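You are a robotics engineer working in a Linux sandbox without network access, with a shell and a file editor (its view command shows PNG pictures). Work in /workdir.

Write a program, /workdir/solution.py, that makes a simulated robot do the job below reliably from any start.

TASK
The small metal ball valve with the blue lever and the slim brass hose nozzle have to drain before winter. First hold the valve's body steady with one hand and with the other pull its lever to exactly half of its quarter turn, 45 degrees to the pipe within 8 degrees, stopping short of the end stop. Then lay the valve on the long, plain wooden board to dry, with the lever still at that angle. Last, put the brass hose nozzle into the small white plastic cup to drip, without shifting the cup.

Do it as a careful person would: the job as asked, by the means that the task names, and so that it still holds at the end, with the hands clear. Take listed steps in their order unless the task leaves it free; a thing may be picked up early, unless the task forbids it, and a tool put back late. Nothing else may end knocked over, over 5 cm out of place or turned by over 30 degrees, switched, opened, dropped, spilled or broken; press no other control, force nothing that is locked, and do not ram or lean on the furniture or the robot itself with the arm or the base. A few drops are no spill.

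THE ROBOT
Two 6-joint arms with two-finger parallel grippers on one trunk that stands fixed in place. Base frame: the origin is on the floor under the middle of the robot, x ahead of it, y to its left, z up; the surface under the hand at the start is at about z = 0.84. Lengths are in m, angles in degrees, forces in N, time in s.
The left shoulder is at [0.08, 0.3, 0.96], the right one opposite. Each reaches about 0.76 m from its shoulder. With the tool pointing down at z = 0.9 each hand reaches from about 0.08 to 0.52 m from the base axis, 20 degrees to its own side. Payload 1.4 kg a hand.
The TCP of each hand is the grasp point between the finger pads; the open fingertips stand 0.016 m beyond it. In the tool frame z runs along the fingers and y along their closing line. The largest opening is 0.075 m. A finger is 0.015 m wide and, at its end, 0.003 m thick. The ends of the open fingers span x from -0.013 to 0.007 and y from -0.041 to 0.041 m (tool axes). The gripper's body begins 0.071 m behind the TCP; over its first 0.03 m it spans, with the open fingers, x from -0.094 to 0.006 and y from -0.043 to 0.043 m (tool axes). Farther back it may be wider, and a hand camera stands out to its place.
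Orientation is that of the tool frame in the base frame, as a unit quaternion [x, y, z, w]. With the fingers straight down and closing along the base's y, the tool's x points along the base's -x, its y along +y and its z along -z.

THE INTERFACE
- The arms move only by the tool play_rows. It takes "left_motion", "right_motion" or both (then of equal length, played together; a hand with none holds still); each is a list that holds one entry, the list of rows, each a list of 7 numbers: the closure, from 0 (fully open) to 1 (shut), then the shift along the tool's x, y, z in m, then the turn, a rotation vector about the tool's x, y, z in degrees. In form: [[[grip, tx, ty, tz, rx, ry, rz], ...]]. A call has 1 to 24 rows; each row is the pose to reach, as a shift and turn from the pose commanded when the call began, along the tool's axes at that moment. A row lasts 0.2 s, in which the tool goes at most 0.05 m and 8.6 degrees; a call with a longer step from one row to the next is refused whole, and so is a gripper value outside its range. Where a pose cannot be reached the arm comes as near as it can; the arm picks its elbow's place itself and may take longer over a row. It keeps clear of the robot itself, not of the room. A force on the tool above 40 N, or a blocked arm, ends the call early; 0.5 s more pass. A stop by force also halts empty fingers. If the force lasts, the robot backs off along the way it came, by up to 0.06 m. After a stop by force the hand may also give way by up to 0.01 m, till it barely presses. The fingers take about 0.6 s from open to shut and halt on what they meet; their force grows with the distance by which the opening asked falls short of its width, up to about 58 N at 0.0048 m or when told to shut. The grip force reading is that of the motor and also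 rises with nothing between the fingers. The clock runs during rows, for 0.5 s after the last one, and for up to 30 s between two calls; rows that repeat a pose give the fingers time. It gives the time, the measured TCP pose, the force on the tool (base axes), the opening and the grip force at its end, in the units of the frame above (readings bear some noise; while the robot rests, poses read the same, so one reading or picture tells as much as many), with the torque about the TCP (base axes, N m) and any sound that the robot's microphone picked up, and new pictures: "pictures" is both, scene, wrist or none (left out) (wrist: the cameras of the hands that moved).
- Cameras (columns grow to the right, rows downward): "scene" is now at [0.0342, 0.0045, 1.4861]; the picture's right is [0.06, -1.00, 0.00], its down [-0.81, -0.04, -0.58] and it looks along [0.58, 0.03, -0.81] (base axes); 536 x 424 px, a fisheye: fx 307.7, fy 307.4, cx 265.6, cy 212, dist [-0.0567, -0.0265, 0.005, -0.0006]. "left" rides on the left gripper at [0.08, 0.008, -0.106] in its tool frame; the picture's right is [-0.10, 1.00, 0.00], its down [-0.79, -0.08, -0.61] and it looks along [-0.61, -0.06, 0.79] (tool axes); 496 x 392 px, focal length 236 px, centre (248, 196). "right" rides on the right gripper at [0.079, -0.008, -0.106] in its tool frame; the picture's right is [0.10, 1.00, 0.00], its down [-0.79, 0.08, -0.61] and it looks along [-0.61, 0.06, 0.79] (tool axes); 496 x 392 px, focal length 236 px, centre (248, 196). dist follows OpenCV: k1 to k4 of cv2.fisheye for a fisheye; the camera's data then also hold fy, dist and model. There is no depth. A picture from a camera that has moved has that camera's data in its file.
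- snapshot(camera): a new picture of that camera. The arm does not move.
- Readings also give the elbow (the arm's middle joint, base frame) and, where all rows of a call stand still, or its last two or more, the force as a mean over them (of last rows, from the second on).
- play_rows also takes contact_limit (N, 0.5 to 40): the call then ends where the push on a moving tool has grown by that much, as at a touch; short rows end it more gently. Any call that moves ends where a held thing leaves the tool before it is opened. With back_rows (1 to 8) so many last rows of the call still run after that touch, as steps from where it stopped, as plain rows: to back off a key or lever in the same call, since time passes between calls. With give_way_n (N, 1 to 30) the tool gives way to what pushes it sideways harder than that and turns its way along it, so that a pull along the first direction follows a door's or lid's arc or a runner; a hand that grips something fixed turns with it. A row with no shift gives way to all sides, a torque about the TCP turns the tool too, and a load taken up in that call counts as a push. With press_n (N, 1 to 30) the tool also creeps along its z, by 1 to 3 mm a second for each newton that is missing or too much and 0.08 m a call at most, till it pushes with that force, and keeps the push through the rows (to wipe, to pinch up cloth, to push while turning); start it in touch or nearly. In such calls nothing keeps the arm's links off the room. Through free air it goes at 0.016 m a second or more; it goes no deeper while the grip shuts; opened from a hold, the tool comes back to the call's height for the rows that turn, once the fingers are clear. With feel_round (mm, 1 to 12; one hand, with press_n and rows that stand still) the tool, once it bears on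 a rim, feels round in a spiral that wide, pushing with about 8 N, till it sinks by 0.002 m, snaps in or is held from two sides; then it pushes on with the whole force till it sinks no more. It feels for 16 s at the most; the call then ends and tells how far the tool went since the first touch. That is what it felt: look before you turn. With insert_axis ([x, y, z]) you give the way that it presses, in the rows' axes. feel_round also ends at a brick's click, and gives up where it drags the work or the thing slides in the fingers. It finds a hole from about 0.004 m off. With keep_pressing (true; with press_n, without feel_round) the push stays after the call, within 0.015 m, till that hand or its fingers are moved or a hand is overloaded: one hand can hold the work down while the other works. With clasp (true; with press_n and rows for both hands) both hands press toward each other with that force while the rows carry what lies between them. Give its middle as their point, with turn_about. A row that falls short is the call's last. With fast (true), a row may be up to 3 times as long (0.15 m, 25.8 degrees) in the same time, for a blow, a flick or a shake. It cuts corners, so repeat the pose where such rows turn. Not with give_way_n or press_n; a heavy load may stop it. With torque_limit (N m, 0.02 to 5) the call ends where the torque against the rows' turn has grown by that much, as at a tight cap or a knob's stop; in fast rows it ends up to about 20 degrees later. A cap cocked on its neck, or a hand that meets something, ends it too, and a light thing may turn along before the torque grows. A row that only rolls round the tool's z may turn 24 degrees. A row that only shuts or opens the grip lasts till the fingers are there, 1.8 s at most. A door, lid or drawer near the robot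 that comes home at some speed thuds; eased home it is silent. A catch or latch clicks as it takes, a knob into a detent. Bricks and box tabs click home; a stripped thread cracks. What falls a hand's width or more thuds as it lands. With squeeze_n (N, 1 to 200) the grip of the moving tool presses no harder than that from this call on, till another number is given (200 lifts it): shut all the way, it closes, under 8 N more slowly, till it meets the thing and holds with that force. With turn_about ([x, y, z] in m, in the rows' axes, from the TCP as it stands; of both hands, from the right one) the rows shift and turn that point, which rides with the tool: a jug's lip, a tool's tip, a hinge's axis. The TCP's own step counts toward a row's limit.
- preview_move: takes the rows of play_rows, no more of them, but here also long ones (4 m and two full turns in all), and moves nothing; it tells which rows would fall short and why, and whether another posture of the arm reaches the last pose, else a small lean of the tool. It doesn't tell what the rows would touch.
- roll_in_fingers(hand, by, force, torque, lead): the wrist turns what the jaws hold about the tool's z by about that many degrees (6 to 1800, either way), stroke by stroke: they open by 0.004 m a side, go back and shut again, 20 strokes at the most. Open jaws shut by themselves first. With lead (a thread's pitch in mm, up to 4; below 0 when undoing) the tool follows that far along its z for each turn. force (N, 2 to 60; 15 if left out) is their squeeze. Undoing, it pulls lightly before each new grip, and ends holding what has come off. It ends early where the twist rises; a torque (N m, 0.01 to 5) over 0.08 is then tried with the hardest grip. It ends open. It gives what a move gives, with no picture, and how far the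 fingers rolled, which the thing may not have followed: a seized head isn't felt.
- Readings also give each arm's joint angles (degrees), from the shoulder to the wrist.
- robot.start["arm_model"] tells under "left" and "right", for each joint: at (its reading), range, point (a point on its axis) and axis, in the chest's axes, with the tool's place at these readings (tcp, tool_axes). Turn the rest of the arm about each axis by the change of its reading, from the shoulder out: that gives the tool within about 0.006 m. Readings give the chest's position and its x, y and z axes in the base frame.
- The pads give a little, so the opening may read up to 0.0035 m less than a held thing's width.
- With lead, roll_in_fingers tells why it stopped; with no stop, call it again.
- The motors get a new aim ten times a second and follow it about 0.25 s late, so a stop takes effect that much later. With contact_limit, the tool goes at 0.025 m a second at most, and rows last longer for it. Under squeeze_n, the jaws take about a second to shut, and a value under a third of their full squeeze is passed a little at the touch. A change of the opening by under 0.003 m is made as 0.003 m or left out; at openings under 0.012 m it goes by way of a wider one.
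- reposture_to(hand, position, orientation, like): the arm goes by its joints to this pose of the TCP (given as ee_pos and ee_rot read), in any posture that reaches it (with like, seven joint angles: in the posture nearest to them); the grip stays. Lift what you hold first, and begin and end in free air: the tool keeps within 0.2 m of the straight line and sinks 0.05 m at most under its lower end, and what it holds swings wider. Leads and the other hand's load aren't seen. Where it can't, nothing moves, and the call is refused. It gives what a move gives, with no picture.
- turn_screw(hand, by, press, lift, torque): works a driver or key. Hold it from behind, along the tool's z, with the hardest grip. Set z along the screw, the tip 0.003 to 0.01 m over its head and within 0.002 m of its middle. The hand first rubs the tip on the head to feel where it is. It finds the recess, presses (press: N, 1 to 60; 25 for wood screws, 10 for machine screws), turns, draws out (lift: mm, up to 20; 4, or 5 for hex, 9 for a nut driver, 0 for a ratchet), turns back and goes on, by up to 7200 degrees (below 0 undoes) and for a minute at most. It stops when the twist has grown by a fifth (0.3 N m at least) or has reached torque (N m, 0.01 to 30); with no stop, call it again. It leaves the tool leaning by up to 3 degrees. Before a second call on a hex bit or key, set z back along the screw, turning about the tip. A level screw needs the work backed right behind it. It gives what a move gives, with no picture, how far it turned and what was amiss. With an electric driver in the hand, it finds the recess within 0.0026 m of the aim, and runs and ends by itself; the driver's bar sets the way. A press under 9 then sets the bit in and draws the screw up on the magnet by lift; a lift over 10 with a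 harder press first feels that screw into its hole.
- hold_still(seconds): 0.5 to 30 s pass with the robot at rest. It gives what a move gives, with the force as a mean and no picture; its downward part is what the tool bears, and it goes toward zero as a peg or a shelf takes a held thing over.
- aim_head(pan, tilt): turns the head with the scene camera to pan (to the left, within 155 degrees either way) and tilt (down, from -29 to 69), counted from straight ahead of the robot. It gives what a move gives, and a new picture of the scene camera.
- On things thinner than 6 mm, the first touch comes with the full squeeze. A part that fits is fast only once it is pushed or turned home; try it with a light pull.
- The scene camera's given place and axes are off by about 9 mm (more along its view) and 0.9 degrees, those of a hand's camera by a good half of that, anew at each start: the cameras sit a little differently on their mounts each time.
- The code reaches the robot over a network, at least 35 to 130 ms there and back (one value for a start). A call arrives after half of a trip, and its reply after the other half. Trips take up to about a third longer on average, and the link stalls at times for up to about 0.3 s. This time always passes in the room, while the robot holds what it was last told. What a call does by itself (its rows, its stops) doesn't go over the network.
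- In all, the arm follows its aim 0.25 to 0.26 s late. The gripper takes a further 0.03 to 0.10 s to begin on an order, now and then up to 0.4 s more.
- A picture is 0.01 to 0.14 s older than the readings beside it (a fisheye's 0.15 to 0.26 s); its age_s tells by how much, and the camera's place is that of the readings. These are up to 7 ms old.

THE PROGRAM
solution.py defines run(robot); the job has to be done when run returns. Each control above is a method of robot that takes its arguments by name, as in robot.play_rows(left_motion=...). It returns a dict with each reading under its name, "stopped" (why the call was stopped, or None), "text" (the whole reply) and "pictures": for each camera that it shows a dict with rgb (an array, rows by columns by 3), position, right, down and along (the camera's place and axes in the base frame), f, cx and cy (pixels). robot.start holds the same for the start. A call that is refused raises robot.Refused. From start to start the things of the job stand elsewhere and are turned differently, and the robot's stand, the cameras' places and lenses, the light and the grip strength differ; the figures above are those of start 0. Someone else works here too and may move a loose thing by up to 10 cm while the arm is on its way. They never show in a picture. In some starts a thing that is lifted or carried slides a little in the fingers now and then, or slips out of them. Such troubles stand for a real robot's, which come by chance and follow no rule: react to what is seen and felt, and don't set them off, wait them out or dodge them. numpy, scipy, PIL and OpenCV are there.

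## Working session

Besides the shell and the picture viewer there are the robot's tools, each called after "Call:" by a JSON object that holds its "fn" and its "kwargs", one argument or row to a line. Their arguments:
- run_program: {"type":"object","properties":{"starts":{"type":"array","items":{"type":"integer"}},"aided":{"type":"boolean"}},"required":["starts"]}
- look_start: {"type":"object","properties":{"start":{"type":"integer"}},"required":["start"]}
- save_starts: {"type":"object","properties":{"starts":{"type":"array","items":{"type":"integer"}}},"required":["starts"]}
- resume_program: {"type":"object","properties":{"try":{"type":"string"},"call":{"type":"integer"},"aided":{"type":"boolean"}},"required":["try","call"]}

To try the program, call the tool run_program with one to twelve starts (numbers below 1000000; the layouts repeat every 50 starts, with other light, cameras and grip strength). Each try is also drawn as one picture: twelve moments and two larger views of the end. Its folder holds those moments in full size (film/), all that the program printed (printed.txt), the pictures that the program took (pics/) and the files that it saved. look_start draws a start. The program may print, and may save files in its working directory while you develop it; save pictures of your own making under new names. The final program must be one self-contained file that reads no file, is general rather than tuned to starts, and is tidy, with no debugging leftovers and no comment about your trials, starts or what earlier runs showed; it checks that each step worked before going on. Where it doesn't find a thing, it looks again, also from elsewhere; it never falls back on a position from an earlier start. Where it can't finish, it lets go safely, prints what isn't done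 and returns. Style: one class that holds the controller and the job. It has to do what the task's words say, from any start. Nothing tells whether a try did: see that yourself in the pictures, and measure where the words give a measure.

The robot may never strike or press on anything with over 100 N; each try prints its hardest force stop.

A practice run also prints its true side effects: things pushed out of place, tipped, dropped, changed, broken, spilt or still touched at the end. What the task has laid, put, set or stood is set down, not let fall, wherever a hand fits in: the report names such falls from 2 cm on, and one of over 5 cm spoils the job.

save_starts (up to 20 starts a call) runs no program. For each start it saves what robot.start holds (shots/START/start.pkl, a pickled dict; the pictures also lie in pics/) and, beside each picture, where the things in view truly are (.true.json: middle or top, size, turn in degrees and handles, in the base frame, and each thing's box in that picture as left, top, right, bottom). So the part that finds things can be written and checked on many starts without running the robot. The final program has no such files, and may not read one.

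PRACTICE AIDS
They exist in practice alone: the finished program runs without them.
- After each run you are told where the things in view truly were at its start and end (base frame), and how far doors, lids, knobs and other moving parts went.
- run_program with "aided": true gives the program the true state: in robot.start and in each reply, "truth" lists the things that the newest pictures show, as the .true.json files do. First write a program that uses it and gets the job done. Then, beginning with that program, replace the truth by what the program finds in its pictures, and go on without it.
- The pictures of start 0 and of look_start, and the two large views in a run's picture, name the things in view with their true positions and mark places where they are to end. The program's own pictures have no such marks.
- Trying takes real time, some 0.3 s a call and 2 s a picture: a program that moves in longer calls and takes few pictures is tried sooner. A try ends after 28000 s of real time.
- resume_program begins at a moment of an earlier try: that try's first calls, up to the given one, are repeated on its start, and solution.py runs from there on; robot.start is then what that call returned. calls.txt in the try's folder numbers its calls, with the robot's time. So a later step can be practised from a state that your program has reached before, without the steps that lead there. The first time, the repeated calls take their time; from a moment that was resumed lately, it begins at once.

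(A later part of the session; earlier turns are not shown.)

```bash
cd /workdir; sed -n 421,867p src/e_job.py
```

```text
    def valve_grasps(self, hand, valve, opening):
        """Grasps of the valve's hexagons, the holds once the jaws have squared it up, and their costs."""
        roll = np.degrees(np.arctan2(valve[2, 1], valve[2, 2]))
        flat = np.clip(60 * round(roll / 60), -120, 60)
        bank = np.clip(roll - flat, -30, 30)
        end, slant, tilt = grid((-1, 1), range(-35, 36, 5), range(16, 53, 4))
        places = shift(0.031 * end, 0, 0.021 + abs(bank) / 6000)
        grasps = valve @ rolled(bank - roll) @ places @ tool(90 + 90 * end + slant, tilt)
        holds = inv(rolled(-flat) @ places @ tool(90 + 90 * end, tilt))
        cost = (slant / 30) ** 4 + abs(slant) / 100 + ((tilt - 38) / 40) ** 2
        if opening < WIDEST:
            cost = 4 * cost + 0.3
        if self.lever > 10:  # the lever stands in the way of these
            cost += HOPELESS * ((end > 0) | (abs(slant) > 20))
        return grasps, holds, rolled(flat), cost + 0.3 * (hand == "left"), np.where((end < 0) & (hand == "right"), 0, np.inf)

    def nozzle_grasps(self, hand, nozzle, opening):
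        """Grasps of the standing or lying nozzle, the holds that they give, and their costs."""
        if nozzle[2, 2] > 0.5:
            along, tilt, heading = grid([0.063], range(30, 71, 5), range(-90, 91, 10))
            squared = grasps = frame(nozzle[:3, 3]) @ shift(z=along) @ tool(heading, tilt)
            rest, cost = np.eye(4), ((tilt - 50) / 40) ** 2 + 15 * (WIDEST - opening)
        else:
            along, tilt, heading, slant, bank = grid((0.009, 0.025, 0.04, 0.058), range(-35, 56, 10), (0, 180),
                                                     range(-45, 46, 15), range(-24, 25, 8))
            axis = (nozzle @ shift(z=along))[:, :3, 3]
            banked = frame(axis) @ turn("z", bearing(nozzle[:3, 2])) @ turn("x", bank)
            tips = block((-0.013, 0.007), (-opening / 2 - 0.003, opening / 2 + 0.003), [0.016])
            turned = tool(heading + slant, tilt)
            rise = self.support("nozzle", *axis.T[:2]) + 0.001 - apply(banked @ turned, tips)[..., 2].min(-1)
            raised = banked @ shift(z=rise / np.cos(np.radians(bank)))
            squared, grasps, rest = raised @ tool(heading, tilt), raised @ turned, fallen("nozzle", 0)[0]
            bite = -apply(inv(banked) @ grasps, tips)[..., 2].min(-1)
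            width = np.where(along < 0.02, 0.029, 0.022) / np.cos(np.radians(slant)) + abs(slant) / 2500
            cost = ((tilt.clip(0) / 60) ** 2 + (slant / (45 - 300 * along)) ** 2 + ((along - 0.03) / 0.05) ** 2
                    + 3 * strain(bite / 0.008 - 0.1) + 2 * strain((opening - width) / 0.03))
        holds = inv(squared) @ nozzle
        slopes = np.degrees(np.arctan2(-holds[:, 0, 2], -holds[:, 2, 2])).round() * (along > 0.05)
        onward = np.full(len(cost), np.inf)
        for slope in set(slopes[(slopes > 0) & (slopes < 85)]):
            alike = slopes == slope
            if (hand, slope) not in self.entry_costs:
                self.entry_costs[hand, slope] = self.choose_entry(hand, holds[alike][cost[alike].argmin()])[0]
            onward[alike] = self.entry_costs[hand, slope]
        return grasps, holds, rest, cost, onward

    def choose_grasp(self, name, pose, bound=np.inf, **sights):
        """The best grasp of a thing at this pose that costs less than the bound, given where a hand sees it.

        A grasp is direct if the job can go on from it.
        """
        best = SimpleNamespace(cost=bound)
        family = self.valve_grasps if name == "valve" else self.nozzle_grasps
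        for opening, hand in product((WIDEST, 0.052, 0.04)[:2 if name == "valve" else 3], SIDE):
            grasps, holds, rest, cost, onward = family(hand, pose, opening)
            cost += onward.clip(None, self.detour)
            cost += sum(1.5 * (norm((grasps - failed) * [1, 1, 1, 8], axis=(1, 2)) < 0.35)
                        for by, failed in self.failed_grasps if by == hand)
            worth = cost < best.cost
            moves = np.stack([grasps, standoff(grasps, 0.055), shift(z=0.025) @ grasps], 1)[worth]
            cost[worth] += self.burden(hand, moves, opening, (name,), sights.get(hand, pose) @ inv(pose))
            cost[worth] += self.blockage(name, apply(moves[:, 1], self.mount[hand][:3, 3]), self.middle(name, pose)) / 2
            k = cost.argmin()
            if cost[k] < best.cost:
                best = SimpleNamespace(name=name, hand=hand, cost=cost[k], pose=inv(pose) @ grasps[k], opening=opening,
                                       hold=holds[k], rest=rest, direct=onward[k] < self.detour)
        return best

    def choose_nudge(self):
        """Cost, and first and last pose (valve's frame), of the push that best frees the valve for a grasp."""
        valve, options = self.things["valve"], []
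        for end, side, stroke in product((-1, 1), (-1, 1), (0.028, 0.042)):
            heading, tilt = grid(range(0, 360, 10), (36, 42, 48))
            ahead = tool(heading, 90)[:, :3, 2]
            hands = frame(-0.003 * ahead) @ tool(heading, tilt)
            contact = 0.018 + 0.008 * abs(ahead[:, 1])
            paths = np.stack([shift(0.033 * end, side * (contact + gap), 0.023) @ hands
                              for gap in (0.013, -stroke)], 1)
            moves = valve @ np.concatenate([paths, shift(z=0.05) @ paths[:, :1]], 1)
            cost = self.burden("right", moves, 0, skip=("valve",))
            cost += HOPELESS * ((side * ahead[:, 1] > 0.2) | (end * ahead[:, 0] > 0.4))
            pivot = shift(x=-0.015 * end)
            turned = valve @ pivot @ turn("z", -end * side * np.degrees(np.arctan(stroke / 0.048))) @ inv(pivot)
            room = min(distance_to(name, pose, apply(turned, self.model("valve")["corners"])).min()
                       for name, pose in self.things.items() if name != "valve")
            later = 1.5 + strain(room / 0.02) + self.choose_grasp("valve", turned).cost
            options.append((cost.min() + later, paths[cost.argmin()]))
        return min(options, key=lambda option: option[0])

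    def choose_entry(self, hand, hold):
        """Cost and the hand's poses (above, inside; cup's frame) for standing the nozzle in the cup."""
        heading, lean = grid(range(-90, 91, 10), range(-15, 16, 5))
        upright = turn("z", -bearing(inv(hold)[:3, 2])) @ inv(hold)
        above, inside = (shift(z=z) @ turn("z", heading) @ shift(x=-slope / 3000) @ turn("y", slope) @ upright
                         for z, slope in ((0.086, lean), (0.005, np.maximum(lean, 0.4 * lean))))
        back = np.linspace(0, 0.07, 24)
        fingers = apply(inside, np.column_stack([0.007 + 0 * back, 0.017 + 0.22 * back, 0.016 - back]))
        over_rim = np.where(norm(fingers[..., :2], axis=-1) > 0.03, fingers[..., 2] - 0.066, 1).min(-1)
        cup = frame(self.things["cup"][:3, 3])
        moves = np.stack([shift(z=0.025) @ cup @ above, cup @ inside], 1)
        cost = self.burden(hand, moves, 0.035, skip=("cup", "nozzle"))
        cost += (lean / 15) ** 2 + ((0.008 - over_rim) / 0.012).clip(0) ** 2
        k = cost.argmin()
        return cost[k], above[k], inside[k]

    def choose_spot(self):
        """A pose on bare table for the load, from which it can be taken well."""
        load, picture = self.load, self.overview
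        x, y = grid(np.arange(0.4, 0.66, 0.025), np.arange(-0.3, 0.15, 0.03))
        patches = apply(shift(x, y, TABLE), block(*[np.linspace(-0.05, 0.05, 7)] * 2, [0]))
        colours = sample(picture["lab"], project(picture, apply(inv(picture["pose"]), patches)))
        odd = norm(colours - np.median(colours, axis=(0, 1)), axis=-1) > 20
        ground = 2 * odd.mean(1) + 10 * (colours[..., 0] < 45).mean(1)
        index, yaw = grid(np.flatnonzero(ground < ground.min() + 1), range(0, 360, 10))
        spots = shift(x[index], y[index], TABLE) @ turn("z", yaw) @ load.rest
        puts = self.put(spots)
        moves = np.stack([puts, shift(z=0.05) @ puts, puts @ shift(z=-0.05)], 1)
        room = np.min([distance_to(name, pose, spots[:, :3, 3]) for name, pose in self.things.items()], 0)
        cost = self.burden(load.hand, moves, 0.045, skip=(load.name,)) + ground[index] + 2 * strain(room / 0.08)
        cost += 2 * norm(puts[:, :3, 3] - self.pose(load.hand)[:3, 3], axis=1)
        least, best = np.inf, None
        for k in np.argsort(cost)[:900]:
            if cost[k] < least:
                total = cost[k] + self.choose_grasp(load.name, spots[k], least - cost[k]).cost
                if total < least - 1e-6:
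                    least, best = total, spots[k]
        return best

    def choose_posture(self, hold):
        """Pose in which the right hand holds the valve so that the left can work the lever."""
        random = np.random.default_rng(0)
        leftmost = min(0.12, max(self.things[name][1, 3] for name in ("board", "cup")) - 0.03)
        low, high = np.array([[0.45, -0.15, 0.88, 50, -35, -180], [0.57, leftmost, 1.05, 130, 35, 180]])
        draws = random.uniform(low, high, (4000, 6))
        for narrowing in (0.1, 0.05, 0.03, 0.015, 0):
            poses = frame(draws[:, :3], Rotation.from_euler("ZYX", draws[:, 3:], degrees=True).as_matrix())
            right = poses @ inv(hold)
            room = np.min([norm(draws[:, :2] - self.things[name][:2, 3], axis=1) for name in ("nozzle", "cup")], 0)
            cost = (self.burden("right", np.stack([right, shift(z=0.03) @ right], 1), self.width("right"))
                    + self.burden("left", shift(z=-0.015) @ poses[:, None] @ SWEEP, 0.04)
                    + strain(room / 0.15) + 4 * draws[:, 2] - 3 * draws[:, 0])
            draws = np.repeat(draws[np.argsort(cost)[:10]], 40, axis=0)
            draws = (draws + narrowing * (high - low) * random.normal(size=draws.shape)).clip(low, high)
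        return poses[cost.argmin()]

    def choose_rest(self):
        """Pose for the valve on the board's middle line that leaves room to fetch the nozzle."""
        options, yaw = [], np.arange(0, 360, 10)
        for along in (0, -0.03, 0.03, -0.05, 0.05):
            rests = self.things["board"] @ shift(along, 0, BOARD_TOP - TABLE) @ turn("z", yaw) @ self.load.rest
            puts = self.put(rests)
            moves = np.stack([puts, shift(z=0.06) @ puts, puts @ shift(z=-0.05)], 1)
            cost = self.burden("right", moves, 0.045, skip=("board",)) + 0.3 * np.sin(np.radians(yaw)) ** 2
            self.things["valve"] = rests[cost.argmin()]
            self.entry_costs.clear()
            later = min(self.choose_grasp("nozzle", self.things["nozzle"]).cost, 10)
            options.append((cost.min() + later + 6 * abs(along), self.things.pop("valve")))
        return min(options, key=lambda option: option[0])[1]

    # ------------------------------------------------------------ taking and setting down

    def check_hold(self):
        """Measures how the load sits in the fingers, in which it may have sagged or slid."""
        load = self.load
        picture = self.look(load.hand, load.name)
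        guesses = picture["tool"] @ load.hold
        if load.name == "valve":
            sag, roll = grid(range(-8, 33, 8), (0,) if load.rest[2, 2] > 0.9 else (-25, 0, 25))
            guesses = picture["tool"] @ turn("y", sag) @ load.hold @ rolled(roll)
        seen = self.sight(picture, load.name, guesses, 0.008, (0.003, 0.003, 0.005, 4, 4, 4), least=0.15)
        load.hold = inv(picture["tool"]) @ seen

    def put(self, rests):
        """The hand's poses that bring the load to rest; a valve that has sagged much stays askew."""
        load = self.load
        hands = shift(z=load.level) @ rests @ inv(load.hold)
        if load.name != "valve":
            return hands
        askew, corners = steepened(hands, 54), apply(load.hold, self.model("valve")["corners"])
        return shift(z=apply(hands, corners)[..., 2].min(-1) - apply(askew, corners)[..., 2].min(-1)) @ askew

    def nudge(self, path):
        """Turns the valve on the table by pushing one of its ends with the shut fingers."""
        self.closure["right"] = 1.0
        self.travel("right", shift(z=0.06) @ self.things["valve"] @ path[0])
        valve = self.sight(self.look("right"), "valve", self.things["valve"], 0.03)
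        self.settle("right", valve @ path[0], 0.004)
        valve = self.sight(self.look("right"), "valve", valve, least=0.18)  # the fingers hide much of it
        self.settle("right", valve @ path[0], 0.003)
        self.glide("right", valve @ path[1], step=0.004)
        self.glide("right", shift(z=0.01) @ valve @ path[0])
        self.glide("right", shift(z=0.06) @ self.pose("right"))

    def take(self, grasp, seen):
        """Closes in on a thing by sight, grips it and lifts it."""
        name, hand = grasp.name, grasp.hand
        self.failed_grasps.append((hand, self.things[name] @ grasp.pose))
        self.closure[hand] = 1 - grasp.opening / WIDEST
        self.travel(hand, standoff(seen @ grasp.pose, 0.05))
        for back, reach, spread in ((0.025, 0.025, LOOSE), (0, 0.02, NEAR), (0, 0.012, NEAR)):
            seen = self.sight(self.look(hand), name, seen, reach, spread, least=0.31)
            self.relocate(name, seen)
            self.settle(hand, seen @ grasp.pose @ shift(z=-back), 0.003)
        if self.gap(hand, seen @ grasp.pose) > 0.025 or norm((self.pose(hand) - seen @ grasp.pose)[:3, 3]) > 0.01:
            raise RuntimeError(f"the hand does not get to the {name}")
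        if name == "nozzle" and seen[2, 2] < 0.5:  # the fingertips have to get below its middle
            self.glide(hand, shift(z=-0.006) @ self.pose(hand))
        for squeeze in (6, 200):  # gently at first, so that nothing is flicked away
            self.grip(hand, 0, squeeze_n=squeeze)
        if not 0.011 < self.width(hand) < 0.031:
            raise RuntimeError(f"the fingers missed the {name}")
        self.failed_grasps.clear()
        self.load, grasp.origin, grasp.width = grasp, self.pose(hand), self.width(hand)
        grasp.level = self.middle(name, seen)[2] - self.middle(name, self.things.pop(name))[2]
        self.glide(hand, shift(z=0.05) @ self.pose(hand), step=0.008)
        self.check_hold()

    def approach(self, name):
        """Brings a hand near a thing, choosing anew by what it sees there. Returns the grasp and the sight."""
        seen = self.things[name]
        grasp = self.choose_grasp(name, seen)
        for _ in range(3):
            if grasp.cost > HOPELESS:
                break
            hand, goal, self.closure[grasp.hand] = grasp.hand, self.things[name] @ grasp.pose, 0.0
            self.failed_grasps.append((hand, goal))
            self.travel(hand, eased(hand, standoff(goal, 0.085)))
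            seen = self.find(hand, name)
            self.failed_grasps.pop()
            self.relocate(name, seen)
            grasp = self.choose_grasp(name, self.things[name], **{hand: seen})
            if grasp.hand != hand:
                self.park(hand)
                seen = self.things[name]
            elif norm(rotation_vector(inv(goal) @ self.things[name] @ grasp.pose)) < 30:
                break
        return grasp, seen

    def pick(self, name):
        """Takes a thing up, or only turns it where that makes for a much better grasp."""
        grasp, seen = self.approach(name)
        if name == "valve" and grasp.cost > DETOUR + 1.5 and self.things[name][2, 2] > 0.5:
            cost, path = self.choose_nudge()
            if cost < grasp.cost:
                return self.nudge(path)
        if grasp.cost > HOPELESS:
            raise RuntimeError(f"the {name} is out of reach")
        self.take(grasp, seen)

    def fetch(self, name):
        """Gets a thing into a grasp that suits the job, setting it down on the way if need be."""
        self.detour = DETOUR
        for _ in range(5):
            if not self.load:
                self.pick(name)
            if self.load and self.load.direct:
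                return
            if self.load:
                self.detour += DETOUR
                spot = self.choose_spot()
                self.carry(spot)
                self.set_down(spot)
            self.survey(name)
        raise RuntimeError(f"no good grasp of the {name} was found")

    def carry(self, rest):
        """Brings the load a little above a pose."""
        self.travel(self.load.hand, shift(z=0.045) @ self.put(rest))
        self.check_hold()
        self.settle(self.load.hand, shift(z=0.03) @ self.put(rest), 0.006)

    def set_down(self, rest):
        load = self.load
        self.lower(self.put(rest))
        self.things[load.name] = self.pose(load.hand) @ load.hold
        self.let_go(load.hand, 0.024)

    def let_go(self, hand, wider, back=0.05):
        """Opens the fingers, at first just enough for a load to settle between them, and withdraws."""
        width = self.width(hand)
        if self.holds(hand):
            self.load = None
            self.grip(hand, width + 0.005)
        self.grip(hand, width + wider)
        self.glide(hand, eased(hand, shift(z=0.03) @ self.pose(hand) @ shift(z=-back)), step=0.01)

    def recover(self, keep):
        """After a mishap: frees the hands, except (with keep) one that still holds its load well."""
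        self.reading = self.robot.hold_still(seconds=0.5)
        if self.load and self.width(self.load.hand) < 0.005:
            name, pose, self.load = self.load.name, self.pose(self.load.hand) @ self.load.hold, None
            self.things[name] = self.grounded(name, pose)
        if self.load:
            keep = keep and self.width(self.load.hand) > self.load.width - 0.003
            self.load.width = self.width(self.load.hand)
        for hand in SIDE:
            if not self.holds(hand):
                if self.pose(hand)[2, 3] < 1.0 or self.width(hand) < 0.03:
                    self.let_go(hand, max(0, 0.04 - self.width(hand)))
                self.park(hand)
        if self.load and not keep:
            hand, origin = self.load.hand, self.load.origin
            if norm((self.pose(hand) - origin)[:2, 3]) > 0.03:
                self.travel(hand, shift(z=0.05) @ origin)
            self.lower(origin)
            self.let_go(hand, 0.024)

    # ------------------------------------------------------------ the lever

    def read_lever(self, valve):
        """Measures the lever from two sides. Returns the valve's pose."""
        hold, angles = self.load.hold, []
        guesses = shift(z=(-0.024, 0, 0.024))[:, None] @ valve @ inv(hold) @ turn("y", (-8, 0, 10, 20)) @ hold
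        for side in (25, 0):
            self.settle("left", valve @ turn("z", -side) @ PINCH @ shift(z=-0.06), 0.008)
            picture = self.look("left", "valve")
            pose = inv(picture["pose"]) @ self.sight(picture, "valve", guesses, 0.03, least=0.3)
            score, angle, pose = fit_lever(picture, pose)
            if score < 0.45:
                raise RuntimeError("the lever does not show clearly")
            guesses = valve = picture["pose"] @ pose
            angles.append(angle)
            self.lever = round(np.mean(angles))
        return valve

    def present_valve(self):
        """Holds the valve where the left hand can swing the lever, allowing for how it is seen to sit."""
        hold, self.closure["left"] = self.load.hold, 1 - 0.04 / WIDEST
        for bearable in (0.7, 1.5, 3):
            planned = self.choose_posture(hold)
            self.travel("right", planned @ inv(hold))
            self.settle("right", planned @ inv(hold), 0.006)
            self.travel("left", planned @ turn("z", -25) @ PINCH @ shift(z=-0.1))
            valve = self.read_lever(planned)
            if self.burden("left", (valve @ SWEEP)[None], 0.04)[0] < bearable:
                return valve
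            hold = inv(self.pose("right")) @ valve
            self.glide("left", eased("left", self.pose("left") @ shift(z=-0.08)))
        raise RuntimeError("the left hand cannot follow the lever")

    def pull_lever(self, valve, lift, slack):
        """Pinches the lever, swings it about the stem to the goal, and lets go of it."""
        pinch = turn("z", -self.lever) @ shift(z=lift) @ PINCH
        self.settle("left", valve @ pinch @ shift(z=-0.055), 0.006)
        for back in (0.025, 0):
            self.settle("left", valve @ pinch @ shift(z=-back))
            valve = self.sight(self.look("left", "valve"), "valve", valve)
        self.settle("left", valve @ pinch)
        self.grip("left", 0)
        if 0.011 < self.width("left") < 0.017:
            way = LEVER_GOAL - self.lever
            end = way + slack * np.sign(way)
            angles = np.r_[np.linspace(0, end, int(abs(end) / 3) + 2)[1:], end, np.linspace(end, way, 3)]
            self.play("left", valve @ turn("z", -angles) @ inv(valve) @ self.pose("left"))
            self.lever = LEVER_GOAL
        self.grip("left", 0.034)
        self.glide("left", self.pose("left") @ shift(z=-0.055))
        return valve

    def set_lever(self):
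        valve, slack = self.present_valve(), 3
        if self.lever <= 4:  # it rests against its stop
            self.lever = 0
        for lift in (0, -0.003, 0.003, -0.005, 0.005):
            wanted = LEVER_GOAL - self.lever
            if abs(wanted) <= 3:
                break
            valve = self.read_lever(self.pull_lever(valve, lift, slack))
            if abs(LEVER_GOAL - self.lever - wanted) > 1 or abs(wanted) < 10:
                slack = np.clip(slack + (LEVER_GOAL - self.lever) * np.sign(wanted), 1, slack + 4)
        if abs(self.lever - LEVER_GOAL) > 4:
            raise RuntimeError("the lever does not come to its angle")
        self.glide("left", self.pose("left") @ shift(z=-0.04))
        self.park("left")

    # ------------------------------------------------------------ the steps

    def lay_valve(self):
        rest = self.choose_rest()
        self.carry(rest)
        self.set_down(rest)
        self.survey("board", "valve")
        ends = apply(self.things["valve"], block((-0.03, 0.03), (0,), (0.017,))) * [1, 1, 0] + [0, 0, TABLE]
        if any(self.support("valve", *ends[:, :2].T) < BOARD_TOP):
            raise RuntimeError("the valve is not on the board")

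    def drain_valve(self):
        self.survey("board", "valve", "nozzle", "cup")
        self.fetch("valve")
        self.set_lever()
        self.lay_valve()

    def stand_nozzle(self):
        hand, cup = self.load.hand, self.find_cup()
        self.check_hold()
        _, above, inside = self.choose_entry(hand, self.load.hold)
        self.settle(hand, cup @ frame([0, 0, 0.012] - above[:3, 2] * [0.055, 0.055, 0]) @ above, 0.008)
        for goal in (shift(z=0.005) @ above, above, shift(z=0.04) @ inside):
            score, seen = self.sight_cup(cup, 0.015)
            if score > 0.25:
                cup = seen
            else:
                self.confirm_cup()
            self.settle(hand, cup @ goal, 0.004)
            if norm((self.pose(hand) - cup @ goal)[:3, 3]) > 0.014:
                raise RuntimeError("the nozzle does not go into the cup")
        self.lower(cup @ inside)
        self.glide(hand, shift(z=0.004) @ self.pose(hand))  # takes the push off the cup
        self.things["nozzle"] = self.pose(hand) @ self.load.hold
        self.let_go(hand, 0.009, back=0)

    def drain_nozzle(self):
        if not self.load and self.nozzle_in_cup():
            return
        self.survey("nozzle", "cup")
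        self.fetch("nozzle")
        self.stand_nozzle()
        if not self.nozzle_in_cup():
            raise RuntimeError("the nozzle is not in the cup")

    def attempt(self, step):
        """Tries a step until it works. Returns what went wrong if it never does."""
        for number in range(8):
            try:
                return step()
            except (RuntimeError, self.robot.Refused) as error:
                trouble = error
            for _ in range(3):
                with suppress(RuntimeError, self.robot.Refused):
                    self.recover(keep=number % 2 == 0)
                    break
        return trouble

    def run(self):
        steps = {"checking the cameras": self.calibrate,
                 "setting the lever and laying the valve on the board": self.drain_valve,
                 "putting the nozzle into the cup": self.drain_nozzle}
        for number, step in enumerate(steps.values()):
            trouble = self.attempt(step)
            if trouble:
                print(f"Not done: {'; '.join(list(steps)[number:])} ({trouble}).")
                return
        print("Done.")


def run(robot):
    Job(robot).run()
```

```bash
cd /workdir; cat src/b_shapes.py src/c_vision.py; cat dev/dbg.py dev/drop.py dev/only_nozzle.py dev/only_valve.py dev/build.sh dev/edit.py
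```

```text
# ---------------------------------------------------------------- shapes

ROUND = ("cup", "nozzle")


def lathe(*profile, sides=24):
    """Corners of a turned part from (height, radius) pairs."""
    angles = np.arange(sides) * 2 * np.pi / sides
    return np.array([[r * np.cos(a), r * np.sin(a), z] for z, r in profile for a in angles])


def block(xs, ys, zs):
    return np.array(list(product(xs, ys, zs)), float)


def convex_parts(name, lever):
    """Convex parts of a thing, its foot at the origin. The first part bears its colour."""
    if name == "board":
        return [block((-110, 110), (-50, 50), (0, 20))]
    if name == "nozzle":
        return [lathe((15, 10.1), (56, 11.6), (70, 10.9), (85, 4.3)), lathe((0, 14.2), (16, 14.2))]
    if name == "cup":
        return [lathe((0, 35), (60, 36)), lathe((60, 38.7), (66, 38.7)), lathe((65.9, 32), (66.1, 32))]
    arc = np.radians(np.arange(-90, 91, 15))
    edge = [(14.3, -8), (14.3, 8), *zip(34 + 8 * np.cos(arc), 8 * np.sin(arc))]
    sleeve = np.array([[x, y, z] for x, y in edge for z in (49.2, 51.6)])
    pipe = [lathe((17.5, 15.3), (42.5, 15.3), sides=6), lathe((-17.5, 15.3), (-42.5, 15.3), sides=6),
            lathe((-17.5, 12.5), (-7, 17), (7, 17), (17.5, 12.5)), lathe((-42.6, 7.8), (42.6, 7.8), sides=16)]
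    return [apply(turn("z", -lever), sleeve), *(part[:, ::-1] + [0, 0, 17] for part in pipe),
            lathe((30, 6.8), (43.5, 6.8), sides=16), lathe((45.5, 5.5), (51.3, 5.5), sides=12)]


@lru_cache(maxsize=None)
def shape(name, lever=0):
    """Points along all edges of a thing, with what is needed to tell which of them show."""
    parts, rows, planes = convex_parts(name, lever), [], []
    for number, corners in enumerate(parts):
        hull = ConvexHull(corners)
        normals = hull.equations[:, :3]
        planes.append(np.unique(hull.equations.round(5), axis=0) * [1, 1, 1, 0.001])
        for face, side in product(range(len(normals)), range(3)):
            other = hull.neighbors[face, side]
            if other > face and normals[face] @ normals[other] < 0.9995:
                a, b = corners[np.delete(hull.simplices[face], side)]
                length = norm(b - a)
                count = max(1, round(length / (6 if name == "board" else 2.5)))
                rows += [[*(a + (k + 0.5) / count * (b - a)) / 1000, *(b - a) / length,
                          *normals[face], *normals[other], length / count, number] for k in range(count)]
    rows, corners = np.array(rows), np.vstack(parts) / 1000
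    coloured = rows[rows[:, 13] == 0, :3]
    core = (coloured[::len(coloured) // 16] + coloured.mean(0)) / 2
    if name == "board":
        core = block(np.linspace(-95, 95, 9), (-36, -12, 12, 36), (20,)) / 1000
    return dict(name=name, points=rows[:, :3], along=rows[:, 3:6], normals=(rows[:, 6:9], rows[:, 9:12]),
                length=rows[:, 12], coloured=rows[:, 13] == 0, planes=planes, core=core,
                corners=corners, middle=(corners.min(0) + corners.max(0)) / 2,
                size=norm(corners.max(0) - corners.min(0)))


def rolled(angle):
    """The valve, rolled about its pipe."""
    return shift(z=0.017) @ turn("x", angle) @ shift(z=-0.017)


def fallen(name, lever):
    """The ways in which a thing lies after a fall."""
    if name == "valve":
        return list(rolled([-107, 103, 70] if lever > 10 else [-105, 105]))
    return [shift(-0.042, 0, 0.016) @ turn("y", 98)] if name == "nozzle" else []

# ---------------------------------------------------------------- pictures

# How far a fit may stray from its guess: along and about the base's x, y and z.
FLAT = (0.01, 0.01, 0.003, 1, 1, 10)
LOOSE = (0.015, 0.015, 0.015, 4, 4, 8)
NEAR = (0.008, 0.008, 0.008, 1.5, 1.5, 3)
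TIGHT = (0.003, 0.003, 0.003, 3, 3, 3)


def camera_pose(picture):
    axes = np.column_stack([picture["right"], picture["down"], picture["along"]])
    return frame(picture["position"], Rotation.from_matrix(axes).as_matrix())


def prepare(picture):
    """Adds the camera's pose and, for each thing, how well each pixel has its colour."""
    rgb, pose = picture["rgb"].astype(np.float32) / 255, camera_pose(picture)
    lab = cv2.cvtColor(rgb, cv2.COLOR_RGB2Lab)
    red, green, blue = cv2.split(cv2.GaussianBlur(rgb, (0, 0), 0.7))
    warmth, redness = (red - blue) / (red + blue + 0.04), (red - green) / (red + green + 0.04)
    warmth -= np.percentile(warmth[red > 0.25], 25).clip(-0.08, 0.08)
    table = block(np.linspace(0.4, 0.7, 20), np.linspace(-0.3, 0.15, 30), [TABLE])
    table = project(picture, apply(inv(pose), table))
    wood = sample(redness, table)[sample(warmth, table) > 0.04]
    redness -= np.median(wood) if len(wood) else 0
    pattern = norm(cv2.morphologyEx(cv2.blur(lab, (3, 3)), cv2.MORPH_GRADIENT, np.ones((5, 5))), axis=-1)
    board = np.minimum.reduce([(redness / 0.015 - 0.6).clip(0.52), 3.5 - redness / 0.04,
                               warmth / 0.04 - 1, 3 - pattern / 6])
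    colours = dict(valve=(-warmth - 0.03) / 0.08, nozzle=(warmth - 0.4) / 0.25,
                   cup=np.minimum(2.2 - abs(warmth - 0.03) / 0.06, red / 0.15 - 1),
                   board=cv2.morphologyEx(board, cv2.MORPH_OPEN, np.ones((5, 5))))
    colours = {name: match.clip(0, 1) for name, match in colours.items()}
    tints = dict(valve=(0, 0, -1), nozzle=(-0.25, 0.25, 1))  # how they differ from what is around them, in Lab
    brass = colours["nozzle"]
    if "dist" not in picture:  # a hand camera often sees the lever edge-on, and glare all over the nozzle
        colours["valve"] = colours["valve"].clip(0.7)
        colours["nozzle"] = ndimage.maximum_filter(cv2.blur(brass, (3, 3)), 21).clip(0, 0.78)
        del tints["nozzle"]
    return dict(picture, pose=pose, lab=lab, slopes={}, free=np.ones_like(red), tints=tints, colour=colours, brass=brass)


def only_changes(picture, earlier):
    """The picture, with the colours of the valve and the nozzle only near what has changed since."""
    now, then = (np.log(cv2.GaussianBlur(np.float32(p["rgb"]), (0, 0), 1) + 20) for p in (picture, earlier))
    here, there = (project(p, apply(inv(camera_pose(p)), [0.55, 0, TABLE])) for p in (picture, earlier))
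    then = ndimage.shift(then, [*(here - there)[::-1], 0], order=1, mode="nearest")
    then += np.median((now - then)[then.min(-1) > 4.4], axis=0)
    around = np.ones((5, 5))
    change = norm(now - now.clip(cv2.erode(then, around), cv2.dilate(then, around)), axis=-1)
    share = cv2.blur(np.float32(change > 0.15), (15, 15))
    near = ndimage.maximum_filter((share / 0.25 - 1).clip(0, 1), 21)
    return dict(picture, colour=dict(valve=near, nozzle=near * picture["colour"]["nozzle"]))


def discounted(picture, name, places):
    """The picture, with a thing's colour made weaker around places where it was sought in vain."""
    colour = picture["colour"][name]
    for place in places:
        middle = project(picture, apply(inv(picture["pose"]), place)).round().astype(int).tolist()
        colour = colour * cv2.circle(np.ones_like(colour), middle, 18, 0.5, -1)
    return dict(picture, colour={name: colour})


def project(picture, points):
    """Pixels of points that are given in the camera's frame."""
    flat = points[..., :2] / np.maximum(points[..., 2:], 1e-3)
    if "dist" in picture:
        radius = np.maximum(norm(flat, axis=-1, keepdims=True), 1e-9)
        angle = np.arctan(radius)
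        flat = flat * angle * np.polyval([*picture["dist"][::-1], 1], angle ** 2) / radius
    return flat * [picture["f"], picture.get("fy", picture["f"])] + [picture["cx"] - 0.5, picture["cy"] - 0.5]


def sample(image, pixels):
    table = pixels.reshape(-1, pixels.shape[-2], 2).astype(np.float32)
    return cv2.remap(image, table, None, cv2.INTER_LINEAR).reshape(pixels.shape[:-1] + image.shape[2:])


def outline(picture, model, pose):
    """Edge points that show at this pose (camera frame): place, pixel, outward normal, tinted, weight."""
    eye = inv(pose)[:3, 3]
    first, second = (((eye - model["points"]) * normal).sum(1) > 0 for normal in model["normals"])
    crease = (model["normals"][0] * model["normals"][1]).sum(1) < 0.7
    tinted = model["coloured"] & (model["name"] in picture["tints"])
    shown = np.flatnonzero((first != second) | (crease & first & ~tinted))
    for planes in model["planes"]:
        points = model["points"][shown]
        height = points @ planes[:, :3].T + planes[:, 3] + 0.0003
        rate = (eye - points) @ planes[:, :3].T + 1e-12
        enters = np.where(rate < 0, -height / rate, 0).max(1)
        leaves = np.where(rate >= 0, -height / rate, 1).min(1)
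        shown = shown[enters >= leaves]
    points, tinted = model["points"][shown], tinted[shown]
    pixels, ahead, outside = (project(picture, apply(pose, points + 0.001 * step))
                              for step in (0, model["along"][shown], sum(model["normals"])[shown]))
    length = norm(ahead - pixels, axis=1) + 1e-9
    normals = (ahead - pixels)[:, ::-1] * [1, -1] / length[:, None]
    normals *= np.where(((outside - pixels) * normals).sum(1) < 0, -1, 1)[:, None]
    return points, pixels, normals, tinted, length * model["length"][shown] * np.where(tinted, 2.5, 1)


def edge_evidence(picture, model, pixels, normals, tinted, blur=0.7):
    """Strength of the picture's edges across the normals, and how surely (0 to 1) they run that way."""
    if blur not in picture["slopes"]:
        smooth = cv2.GaussianBlur(picture["lab"], (0, 0), blur)
        picture["slopes"][blur] = [cv2.Sobel(smooth, -1, k, 1 - k, scale=(blur + 0.7) / 11.2) for k in (1, 0)]
    gx, gy = (sample(slope, pixels) for slope in picture["slopes"][blur])
    nx, ny = np.float32(normals[:, :1]), np.float32(normals[:, 1:])
    tint = np.float32(picture["tints"].get(model["name"], (0, 0, 0)))
    stress = np.float32((0.2, 2.25, 2.25) if model["name"] == "nozzle" else (1, 1, 1))  # hue tells brass best
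    across, along = (np.where(tinted, -g @ tint, np.sqrt(g ** 2 @ stress))
                     for g in (gx * nx + gy * ny, gx * ny - gy * nx))
    across = np.maximum(across, 0) * sample(picture["free"], pixels)
    return across, across ** 2 / (across ** 2 + 4 * along ** 2 + 9)


def match(picture, model, pose, moves=np.zeros((1, 3)), blur=0.7):
    """How well (0 to 1) the picture shows the thing at this pose (camera frame) after each move."""
    points, _, normals, tinted, weight = outline(picture, model, pose)
    if len(moves) > 1:
        every = slice(None, None, len(points) // 60 + 1)
        points, normals, tinted, weight = points[every], normals[every], tinted[every], weight[every]
    pixels = project(picture, apply(pose, points) + moves[:, None])
    seen = np.maximum(sample(picture["free"], pixels) @ weight, 0.6 * weight.sum())
    edges = edge_evidence(picture, model, pixels, normals, tinted, blur)[1] @ weight / seen
    if model["name"] == "nozzle":  # no brass should stick out of its outline
        edges *= (1 - 2 * sample(picture["brass"], pixels + (4 + 2 * blur) * normals) @ weight / seen).clip(0.1)
    core = project(picture, apply(pose, model["core"]) + moves[:, None])
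    free = sample(picture["free"], core)
    colour = ((sample(picture["colour"][model["name"]], core) * free).sum(1) + 1) / (free.sum(1) + 2)
    return edges * np.minimum(1, 0.1 + colour)


def refine(picture, model, pose, prior, spread, reaches):
    """Draws a pose (camera frame) onto the picture's edges, within a spread (base axes) about the prior."""
    axes = np.kron(np.eye(2), (picture["pose"] @ prior)[:3, :3])
    stiffness = axes.T @ np.diag(np.r_[spread[:3], np.radians(spread[3:])] ** -2) @ axes
    stiffness[5, 5] += 1e5 * (model["name"] in ROUND)
    middle = model["middle"]
    for reach in reaches:
        points, pixels, normals, tinted, weight = outline(picture, model, pose)
        steps = np.linspace(-2 * reach, 2 * reach, 25)
        strength, sure = edge_evidence(picture, model, pixels + steps[:, None, None] * normals, normals, tinted)
        peak = (strength[1:-1] >= strength[:-2]) & (strength[1:-1] > strength[2:])
        appeal = np.sqrt(strength) * sure * np.exp(-0.5 * (steps / reach) ** 2)[:, None]
        best, each = (appeal[1:-1] * peak).argmax(0) + 1, np.arange(len(points))
        low, top, high = (strength[best + k, each] for k in (-1, 0, 1))
        between = np.clip(0.5 * (low - high) / np.minimum(low - 2 * top + high, -1e-6), -0.5, 0.5)
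        miss = steps[best] + (steps[1] - steps[0]) * between
        weight = weight * sure[best, each] * peak[best - 1, each] / 12
        nudges = [*np.eye(3), *(np.cross(axis, points - middle) for axis in np.eye(3))]
        slope = np.stack([((project(picture, apply(pose, points + 1e-4 * nudge)) - pixels) * normals).sum(1)
                          for nudge in nudges], 1) * 1e4
        drift = inv(prior) @ pose
        drift = np.r_[apply(drift, middle) - middle, np.radians(rotation_vector(drift))]
        change = np.zeros(6)
        for _ in range(5):
            trust = weight / ((reach / 2) ** 2 + (miss - slope @ change) ** 2)
            change = np.linalg.solve(slope.T @ (slope * trust[:, None]) + stiffness,
                                     slope.T @ (trust * miss) - stiffness @ drift)
        pose = pose @ from_vectors(middle + change[:3], np.degrees(change[3:])) @ frame(-middle)
    return pose


def search(picture, model, poses, reach, spread, keep=6, normal=(0, 0, 1)):
    """Best match and pose (base frame) of a thing within reach of any of the poses, across a normal."""
    view = inv(picture["pose"])
    pixel = norm(apply(view @ poses[0], model["middle"])) / picture["f"]
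    step = max(1.5 * pixel, model["size"] / 30)
    blur = round(max(0.7, 0.6 * step / pixel), 1)
    span = np.arange(-int(reach / step), int(reach / step) + 1) * step
    moves = np.column_stack(grid(span, span)) @ null_space([normal]).T
    found = []
    for pose in poses:
        scores = match(picture, model, view @ pose, moves @ view[:3, :3].T, blur).reshape(len(span), -1)
        peaks = np.flatnonzero(scores == ndimage.maximum_filter(scores, 5))
        found += [(scores.flat[k], frame(moves[k]) @ pose) for k in peaks]
    reaches = np.geomspace(2.5 * blur, 1.2, 6)
    fits = [refine(picture, model, view @ pose, view @ pose, spread, reaches)
            for _, pose in sorted(found, key=lambda pair: -pair[0])[:keep]]
    score, pose = max(((match(picture, model, fit)[0], fit) for fit in fits), key=lambda pair: pair[0])
    return score, picture["pose"] @ pose


def search_table(picture, model, rests, support):
    """Best match and pose of a thing anywhere on the table, resting in one of the given ways."""
    x, y = grid(np.arange(0.35, 0.85, 0.08), np.arange(-0.4, 0.41, 0.08))
    cells = shift(x, y, support(model["name"], x, y))
    colour = ndimage.maximum_filter(cv2.blur(picture["colour"][model["name"]], (3, 3)), 45)
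    likely = sample(colour, project(picture, apply(inv(picture["pose"]) @ cells, model["middle"]))) > 0.5
    poses = [cell @ rest for cell in cells[likely] for rest in rests]
    spread = FLAT if "dist" in picture else LOOSE
    return search(picture, model, poses, 0.044, spread, keep=14) if poses else (0.0, np.eye(4))


def fit_lever(picture, pose):
    """Best match, lever angle and pose (camera frame) of a valve that is about at this pose."""
    angle = 45
    for span, step in ((51, 6), (6, 2), (2, 1)):
        angles = range(angle - span, angle + span + 1, step)
        fits = [refine(picture, shape("valve", each), pose, pose, TIGHT, (3, 2, 1.2)) for each in angles]
        scores = [match(picture, shape("valve", each), fit)[0] for each, fit in zip(angles, fits)]
        angle, pose = angles[np.argmax(scores)], fits[np.argmax(scores)]
    return max(scores), angle, pose


# ======== development logging ========
import pickle, time, traceback
_STACK = []; _LOG = open('log.txt', 'w'); _REC = []; _depth = [0]; _JOB = []
def _p(*a): print('  ' * _depth[0] + ' '.join(map(str, a)), file=_LOG, flush=True)
def _s(x):
    if isinstance(x, np.ndarray) and x.shape == (4, 4):
        return '[%d %d %d|%d %d %d]' % (*np.round(x[:3, 3] * 1000), *np.round(Rotation.from_matrix(x[:3, :3]).as_euler('ZYX', degrees=True)))
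    if isinstance(x, np.ndarray): return str(np.round(x, 3).tolist()) if x.size < 8 else 'arr'
    if isinstance(x, dict): return '{}'
    if isinstance(x, SimpleNamespace): return '<%s %s c%.2f o%d %s %s>' % (x.name, x.hand, x.cost, x.opening * 1000, 'D' if x.direct else '-', _s(x.pose))
    if isinstance(x, (tuple, list)): return '(' + ' '.join(map(_s, x)) + ')'
    if isinstance(x, float): return '%.3f' % x
    return str(x)
def _wrap(name, quiet=False):
    f = getattr(Job, name, None)
    if f is None: return
    def g(self, *a, **k):
        _JOB[:] = [self]
        if not quiet: _p('>', name, *map(_s, a), 't=%.0f' % self.reading['t'], '#%d' % _N[0]); _depth[0] += 1
        _STACK.append(name)
        try: r = f(self, *a, **k)
        except Exception as e:
            if not getattr(e, '_told', 0): _p('! %s: %r' % ('/'.join(_STACK), e)); e._told = 1
            raise
        finally:
            _STACK.pop()
            if not quiet: _depth[0] -= 1
        if name in ('settle', 'travel'):
            _p(name, a[0][0], _s(a[1]), 'miss', np.round((self.pose(a[0]) - a[1])[:3, 3] * 1000).astype(int).tolist(), 'clear %d' % (1000 * self.clearance(a[0], self.pose(a[0]), self.width(a[0]))), '#%d' % _N[0])
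        elif name == 'grip': _p('grip', a[0][0], self.width(a[0]))
        elif name == 'calibrate': _p('mount', *[np.round(m * 1000, 1) for m in self.mount_error.values()])
        elif name == 'check_hold': _p('hold', _s(inv(self.load.hold)), self.width(self.load.hand))
        elif name == 'read_lever': _p('lever', self.lever)
        elif name == 'survey': _p(*[n + _s(t) for n, t in self.things.items()])
        elif name == 'relocate': _p('head_error', _s(self.head_error), _s(self.things[a[0]]))
        elif name == 'choose_grasp':
            if not _busy[0]: _p(name, _s(r))
        elif r is not None: _p('=', name, _s(r))
        return r
    setattr(Job, name, g)
_busy = [0]; _N = [0]
def _mute(name):
    f = getattr(Job, name, None)
    if f is None: return
    def g(self, *a, **k):
        _busy[0] += 1
        try: return f(self, *a, **k)
        finally: _busy[0] -= 1
    setattr(Job, name, g)
for _n in 'choose_spot choose_rest choose_nudge'.split(): _mute(_n)
for _n in 'survey inspect pick take nudge set_down lower set_lever pull_lever lay_valve drain_valve drain_nozzle stand_nozzle present_valve recover confirm_cup nozzle_in_cup reposture'.split(): _wrap(_n)
for _n in 'calibrate relocate find find_cup settle travel grip check_hold read_lever choose_grasp choose_spot choose_rest choose_posture choose_nudge'.split(): _wrap(_n, True)
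_search = search
def search(picture, model, poses, *a, **k):
    score, pose = _search(picture, model, poses, *a, **k)
    _REC.append(dict(pic={k: v for k, v in picture.items() if k not in ('lab', 'slopes', 'colour', 'free', 'tints', 'brass')}, free=picture['free'].astype(bool), name=model['name'],
                     lever=_JOB[0].lever if _JOB else 0, where=list(_STACK), poses=poses if len(poses) < 40 else None, args=a, pose=pose, score=score, truth=_TRUTH[0]))
    mid = model['middle']; near = min(poses, key=lambda T: norm(apply(T, mid) - apply(pose, mid)) + norm(T[:3, :3] - pose[:3, :3]) / 20)
    _p('fit%d' % (len(_REC) - 1), model['name'], '%.2f' % score, _s(pose), 'd', np.round((apply(pose, mid) - apply(poses[len(poses) // 2] if len(poses) < 40 else near, mid)) * 1000).astype(int).tolist())
    return score, pose
class _Robot:
    def __init__(self, robot): self._r = robot; self.start = robot.start; self.Refused = robot.Refused; self._seen = {}
    def __getattr__(self, name):
        def call(**k):
            r = getattr(self._r, name)(**k); _N[0] += 1
            for l in r['text'].split('\n'):
                if 'short' in l or 'sound' in l.lower() or 'heard' in l: _p('~', l[:150])
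            if r.get('stopped'): _p('~ STOP', r['stopped'])
            if name == 'play_rows' and _depth[0] and _TRACE[0]:
                h = 'left' if 'left_motion' in k else 'right'; _p('.', np.round(np.array(r[h + '_ee_pos']) * 1000, 1).tolist())
            if name == 'snapshot': _TRUTH[0] = r.get('truth')
            for t in r.get('truth', []):
                n = t['name']
                if n in ('ball valve', 'ball valve lever', 'hose nozzle', 'mixing cup', 'oak shelf board'):
                    v = t['now'] if 'now' in t else (t['centre'], t['yaw'], t['tilt'])
                    if self._seen.get(n) != v: _p('   TRUE', n, v); self._seen[n] = v
            return r
        return call
_TRACE = [0]; _TRUTH = [None]
_lower = Job.lower
def _lower2(self, *a, **k):
    _TRACE[0] = 1
    try: return _lower(self, *a, **k)
    finally: _TRACE[0] = 0
Job.lower = _lower2
_run = run
def run(robot):
    try: _run(_Robot(robot))
    except Exception: _p(traceback.format_exc()[-700:]); print(traceback.format_exc()[-300:])
    finally: pickle.dump(_REC, open('rec.pkl', 'wb'))


# ======== practice: drop each load, early in the carry ========
_DROP = dict(valve=1, nozzle=1)
_rng = np.random.default_rng()
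_travel = Job.travel
def _travel2(self, hand, goal):
    if self.holds(hand) and _DROP.get(self.load.name) and 'recover' not in _STACK:
        _DROP[self.load.name] -= 1
        path = self.route(hand, goal); k = min(len(path), max(1, _rng.integers(-3, 10)))
        origin = self.pose(hand); steps = inv(origin) @ path[:k + 1]
        rows = [[1.0 if i < k - 1 else 0.45, *s[:3, 3].tolist(), *rotation_vector(s).tolist()] for i, s in enumerate(steps)]
        _p('~ DROP at row %d' % k)
        self.reading = self.robot.play_rows(**{hand + '_motion': [rows]})
        self.reading = self.robot.play_rows(**{hand + '_motion': [[[0.45, 0, 0, 0, 0, 0, 0]] * 3]})
        self.play(hand, np.array([self.pose(hand)] * 4))
    return _travel(self, hand, goal)
Job.travel = _travel2
_DROP.update(valve=0, nozzle=2)
Job.drain_valve = lambda self: self.survey("board", "valve", "nozzle", "cup")
_DROP.update(valve=3, nozzle=0)
Job.drain_nozzle = lambda self: None
#!/bin/bash
# dev/build.sh [debug file]
cd /workdir; cat src/a_head.py src/b_shapes.py src/c_vision.py src/d_arm.py src/e_job.py "$@" > solution.py
import re
def sub(path, old, new, count=1):
    p='/workdir/src/'+path; s=open(p).read()
    assert old in s, old[:60]
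    open(p,'w').write(s.replace(old,new,count))
def method(name, text, path='e_job.py', indent='    '):
    """replace a whole def"""
    p='/workdir/src/'+path; s=open(p).read()
    m=re.search(r'^%sdef %s\(.*?(?=^\n*%s(def |# ---|@)|^\n*(def |class |# ---)|\Z)'%(indent,name,indent), s, re.S|re.M)
    assert m, name
    open(p,'w').write(s[:m.start()]+text.strip('\n')+'\n'+s[m.end():] if text else s[:m.start()]+s[m.end():].lstrip('\n'))
```

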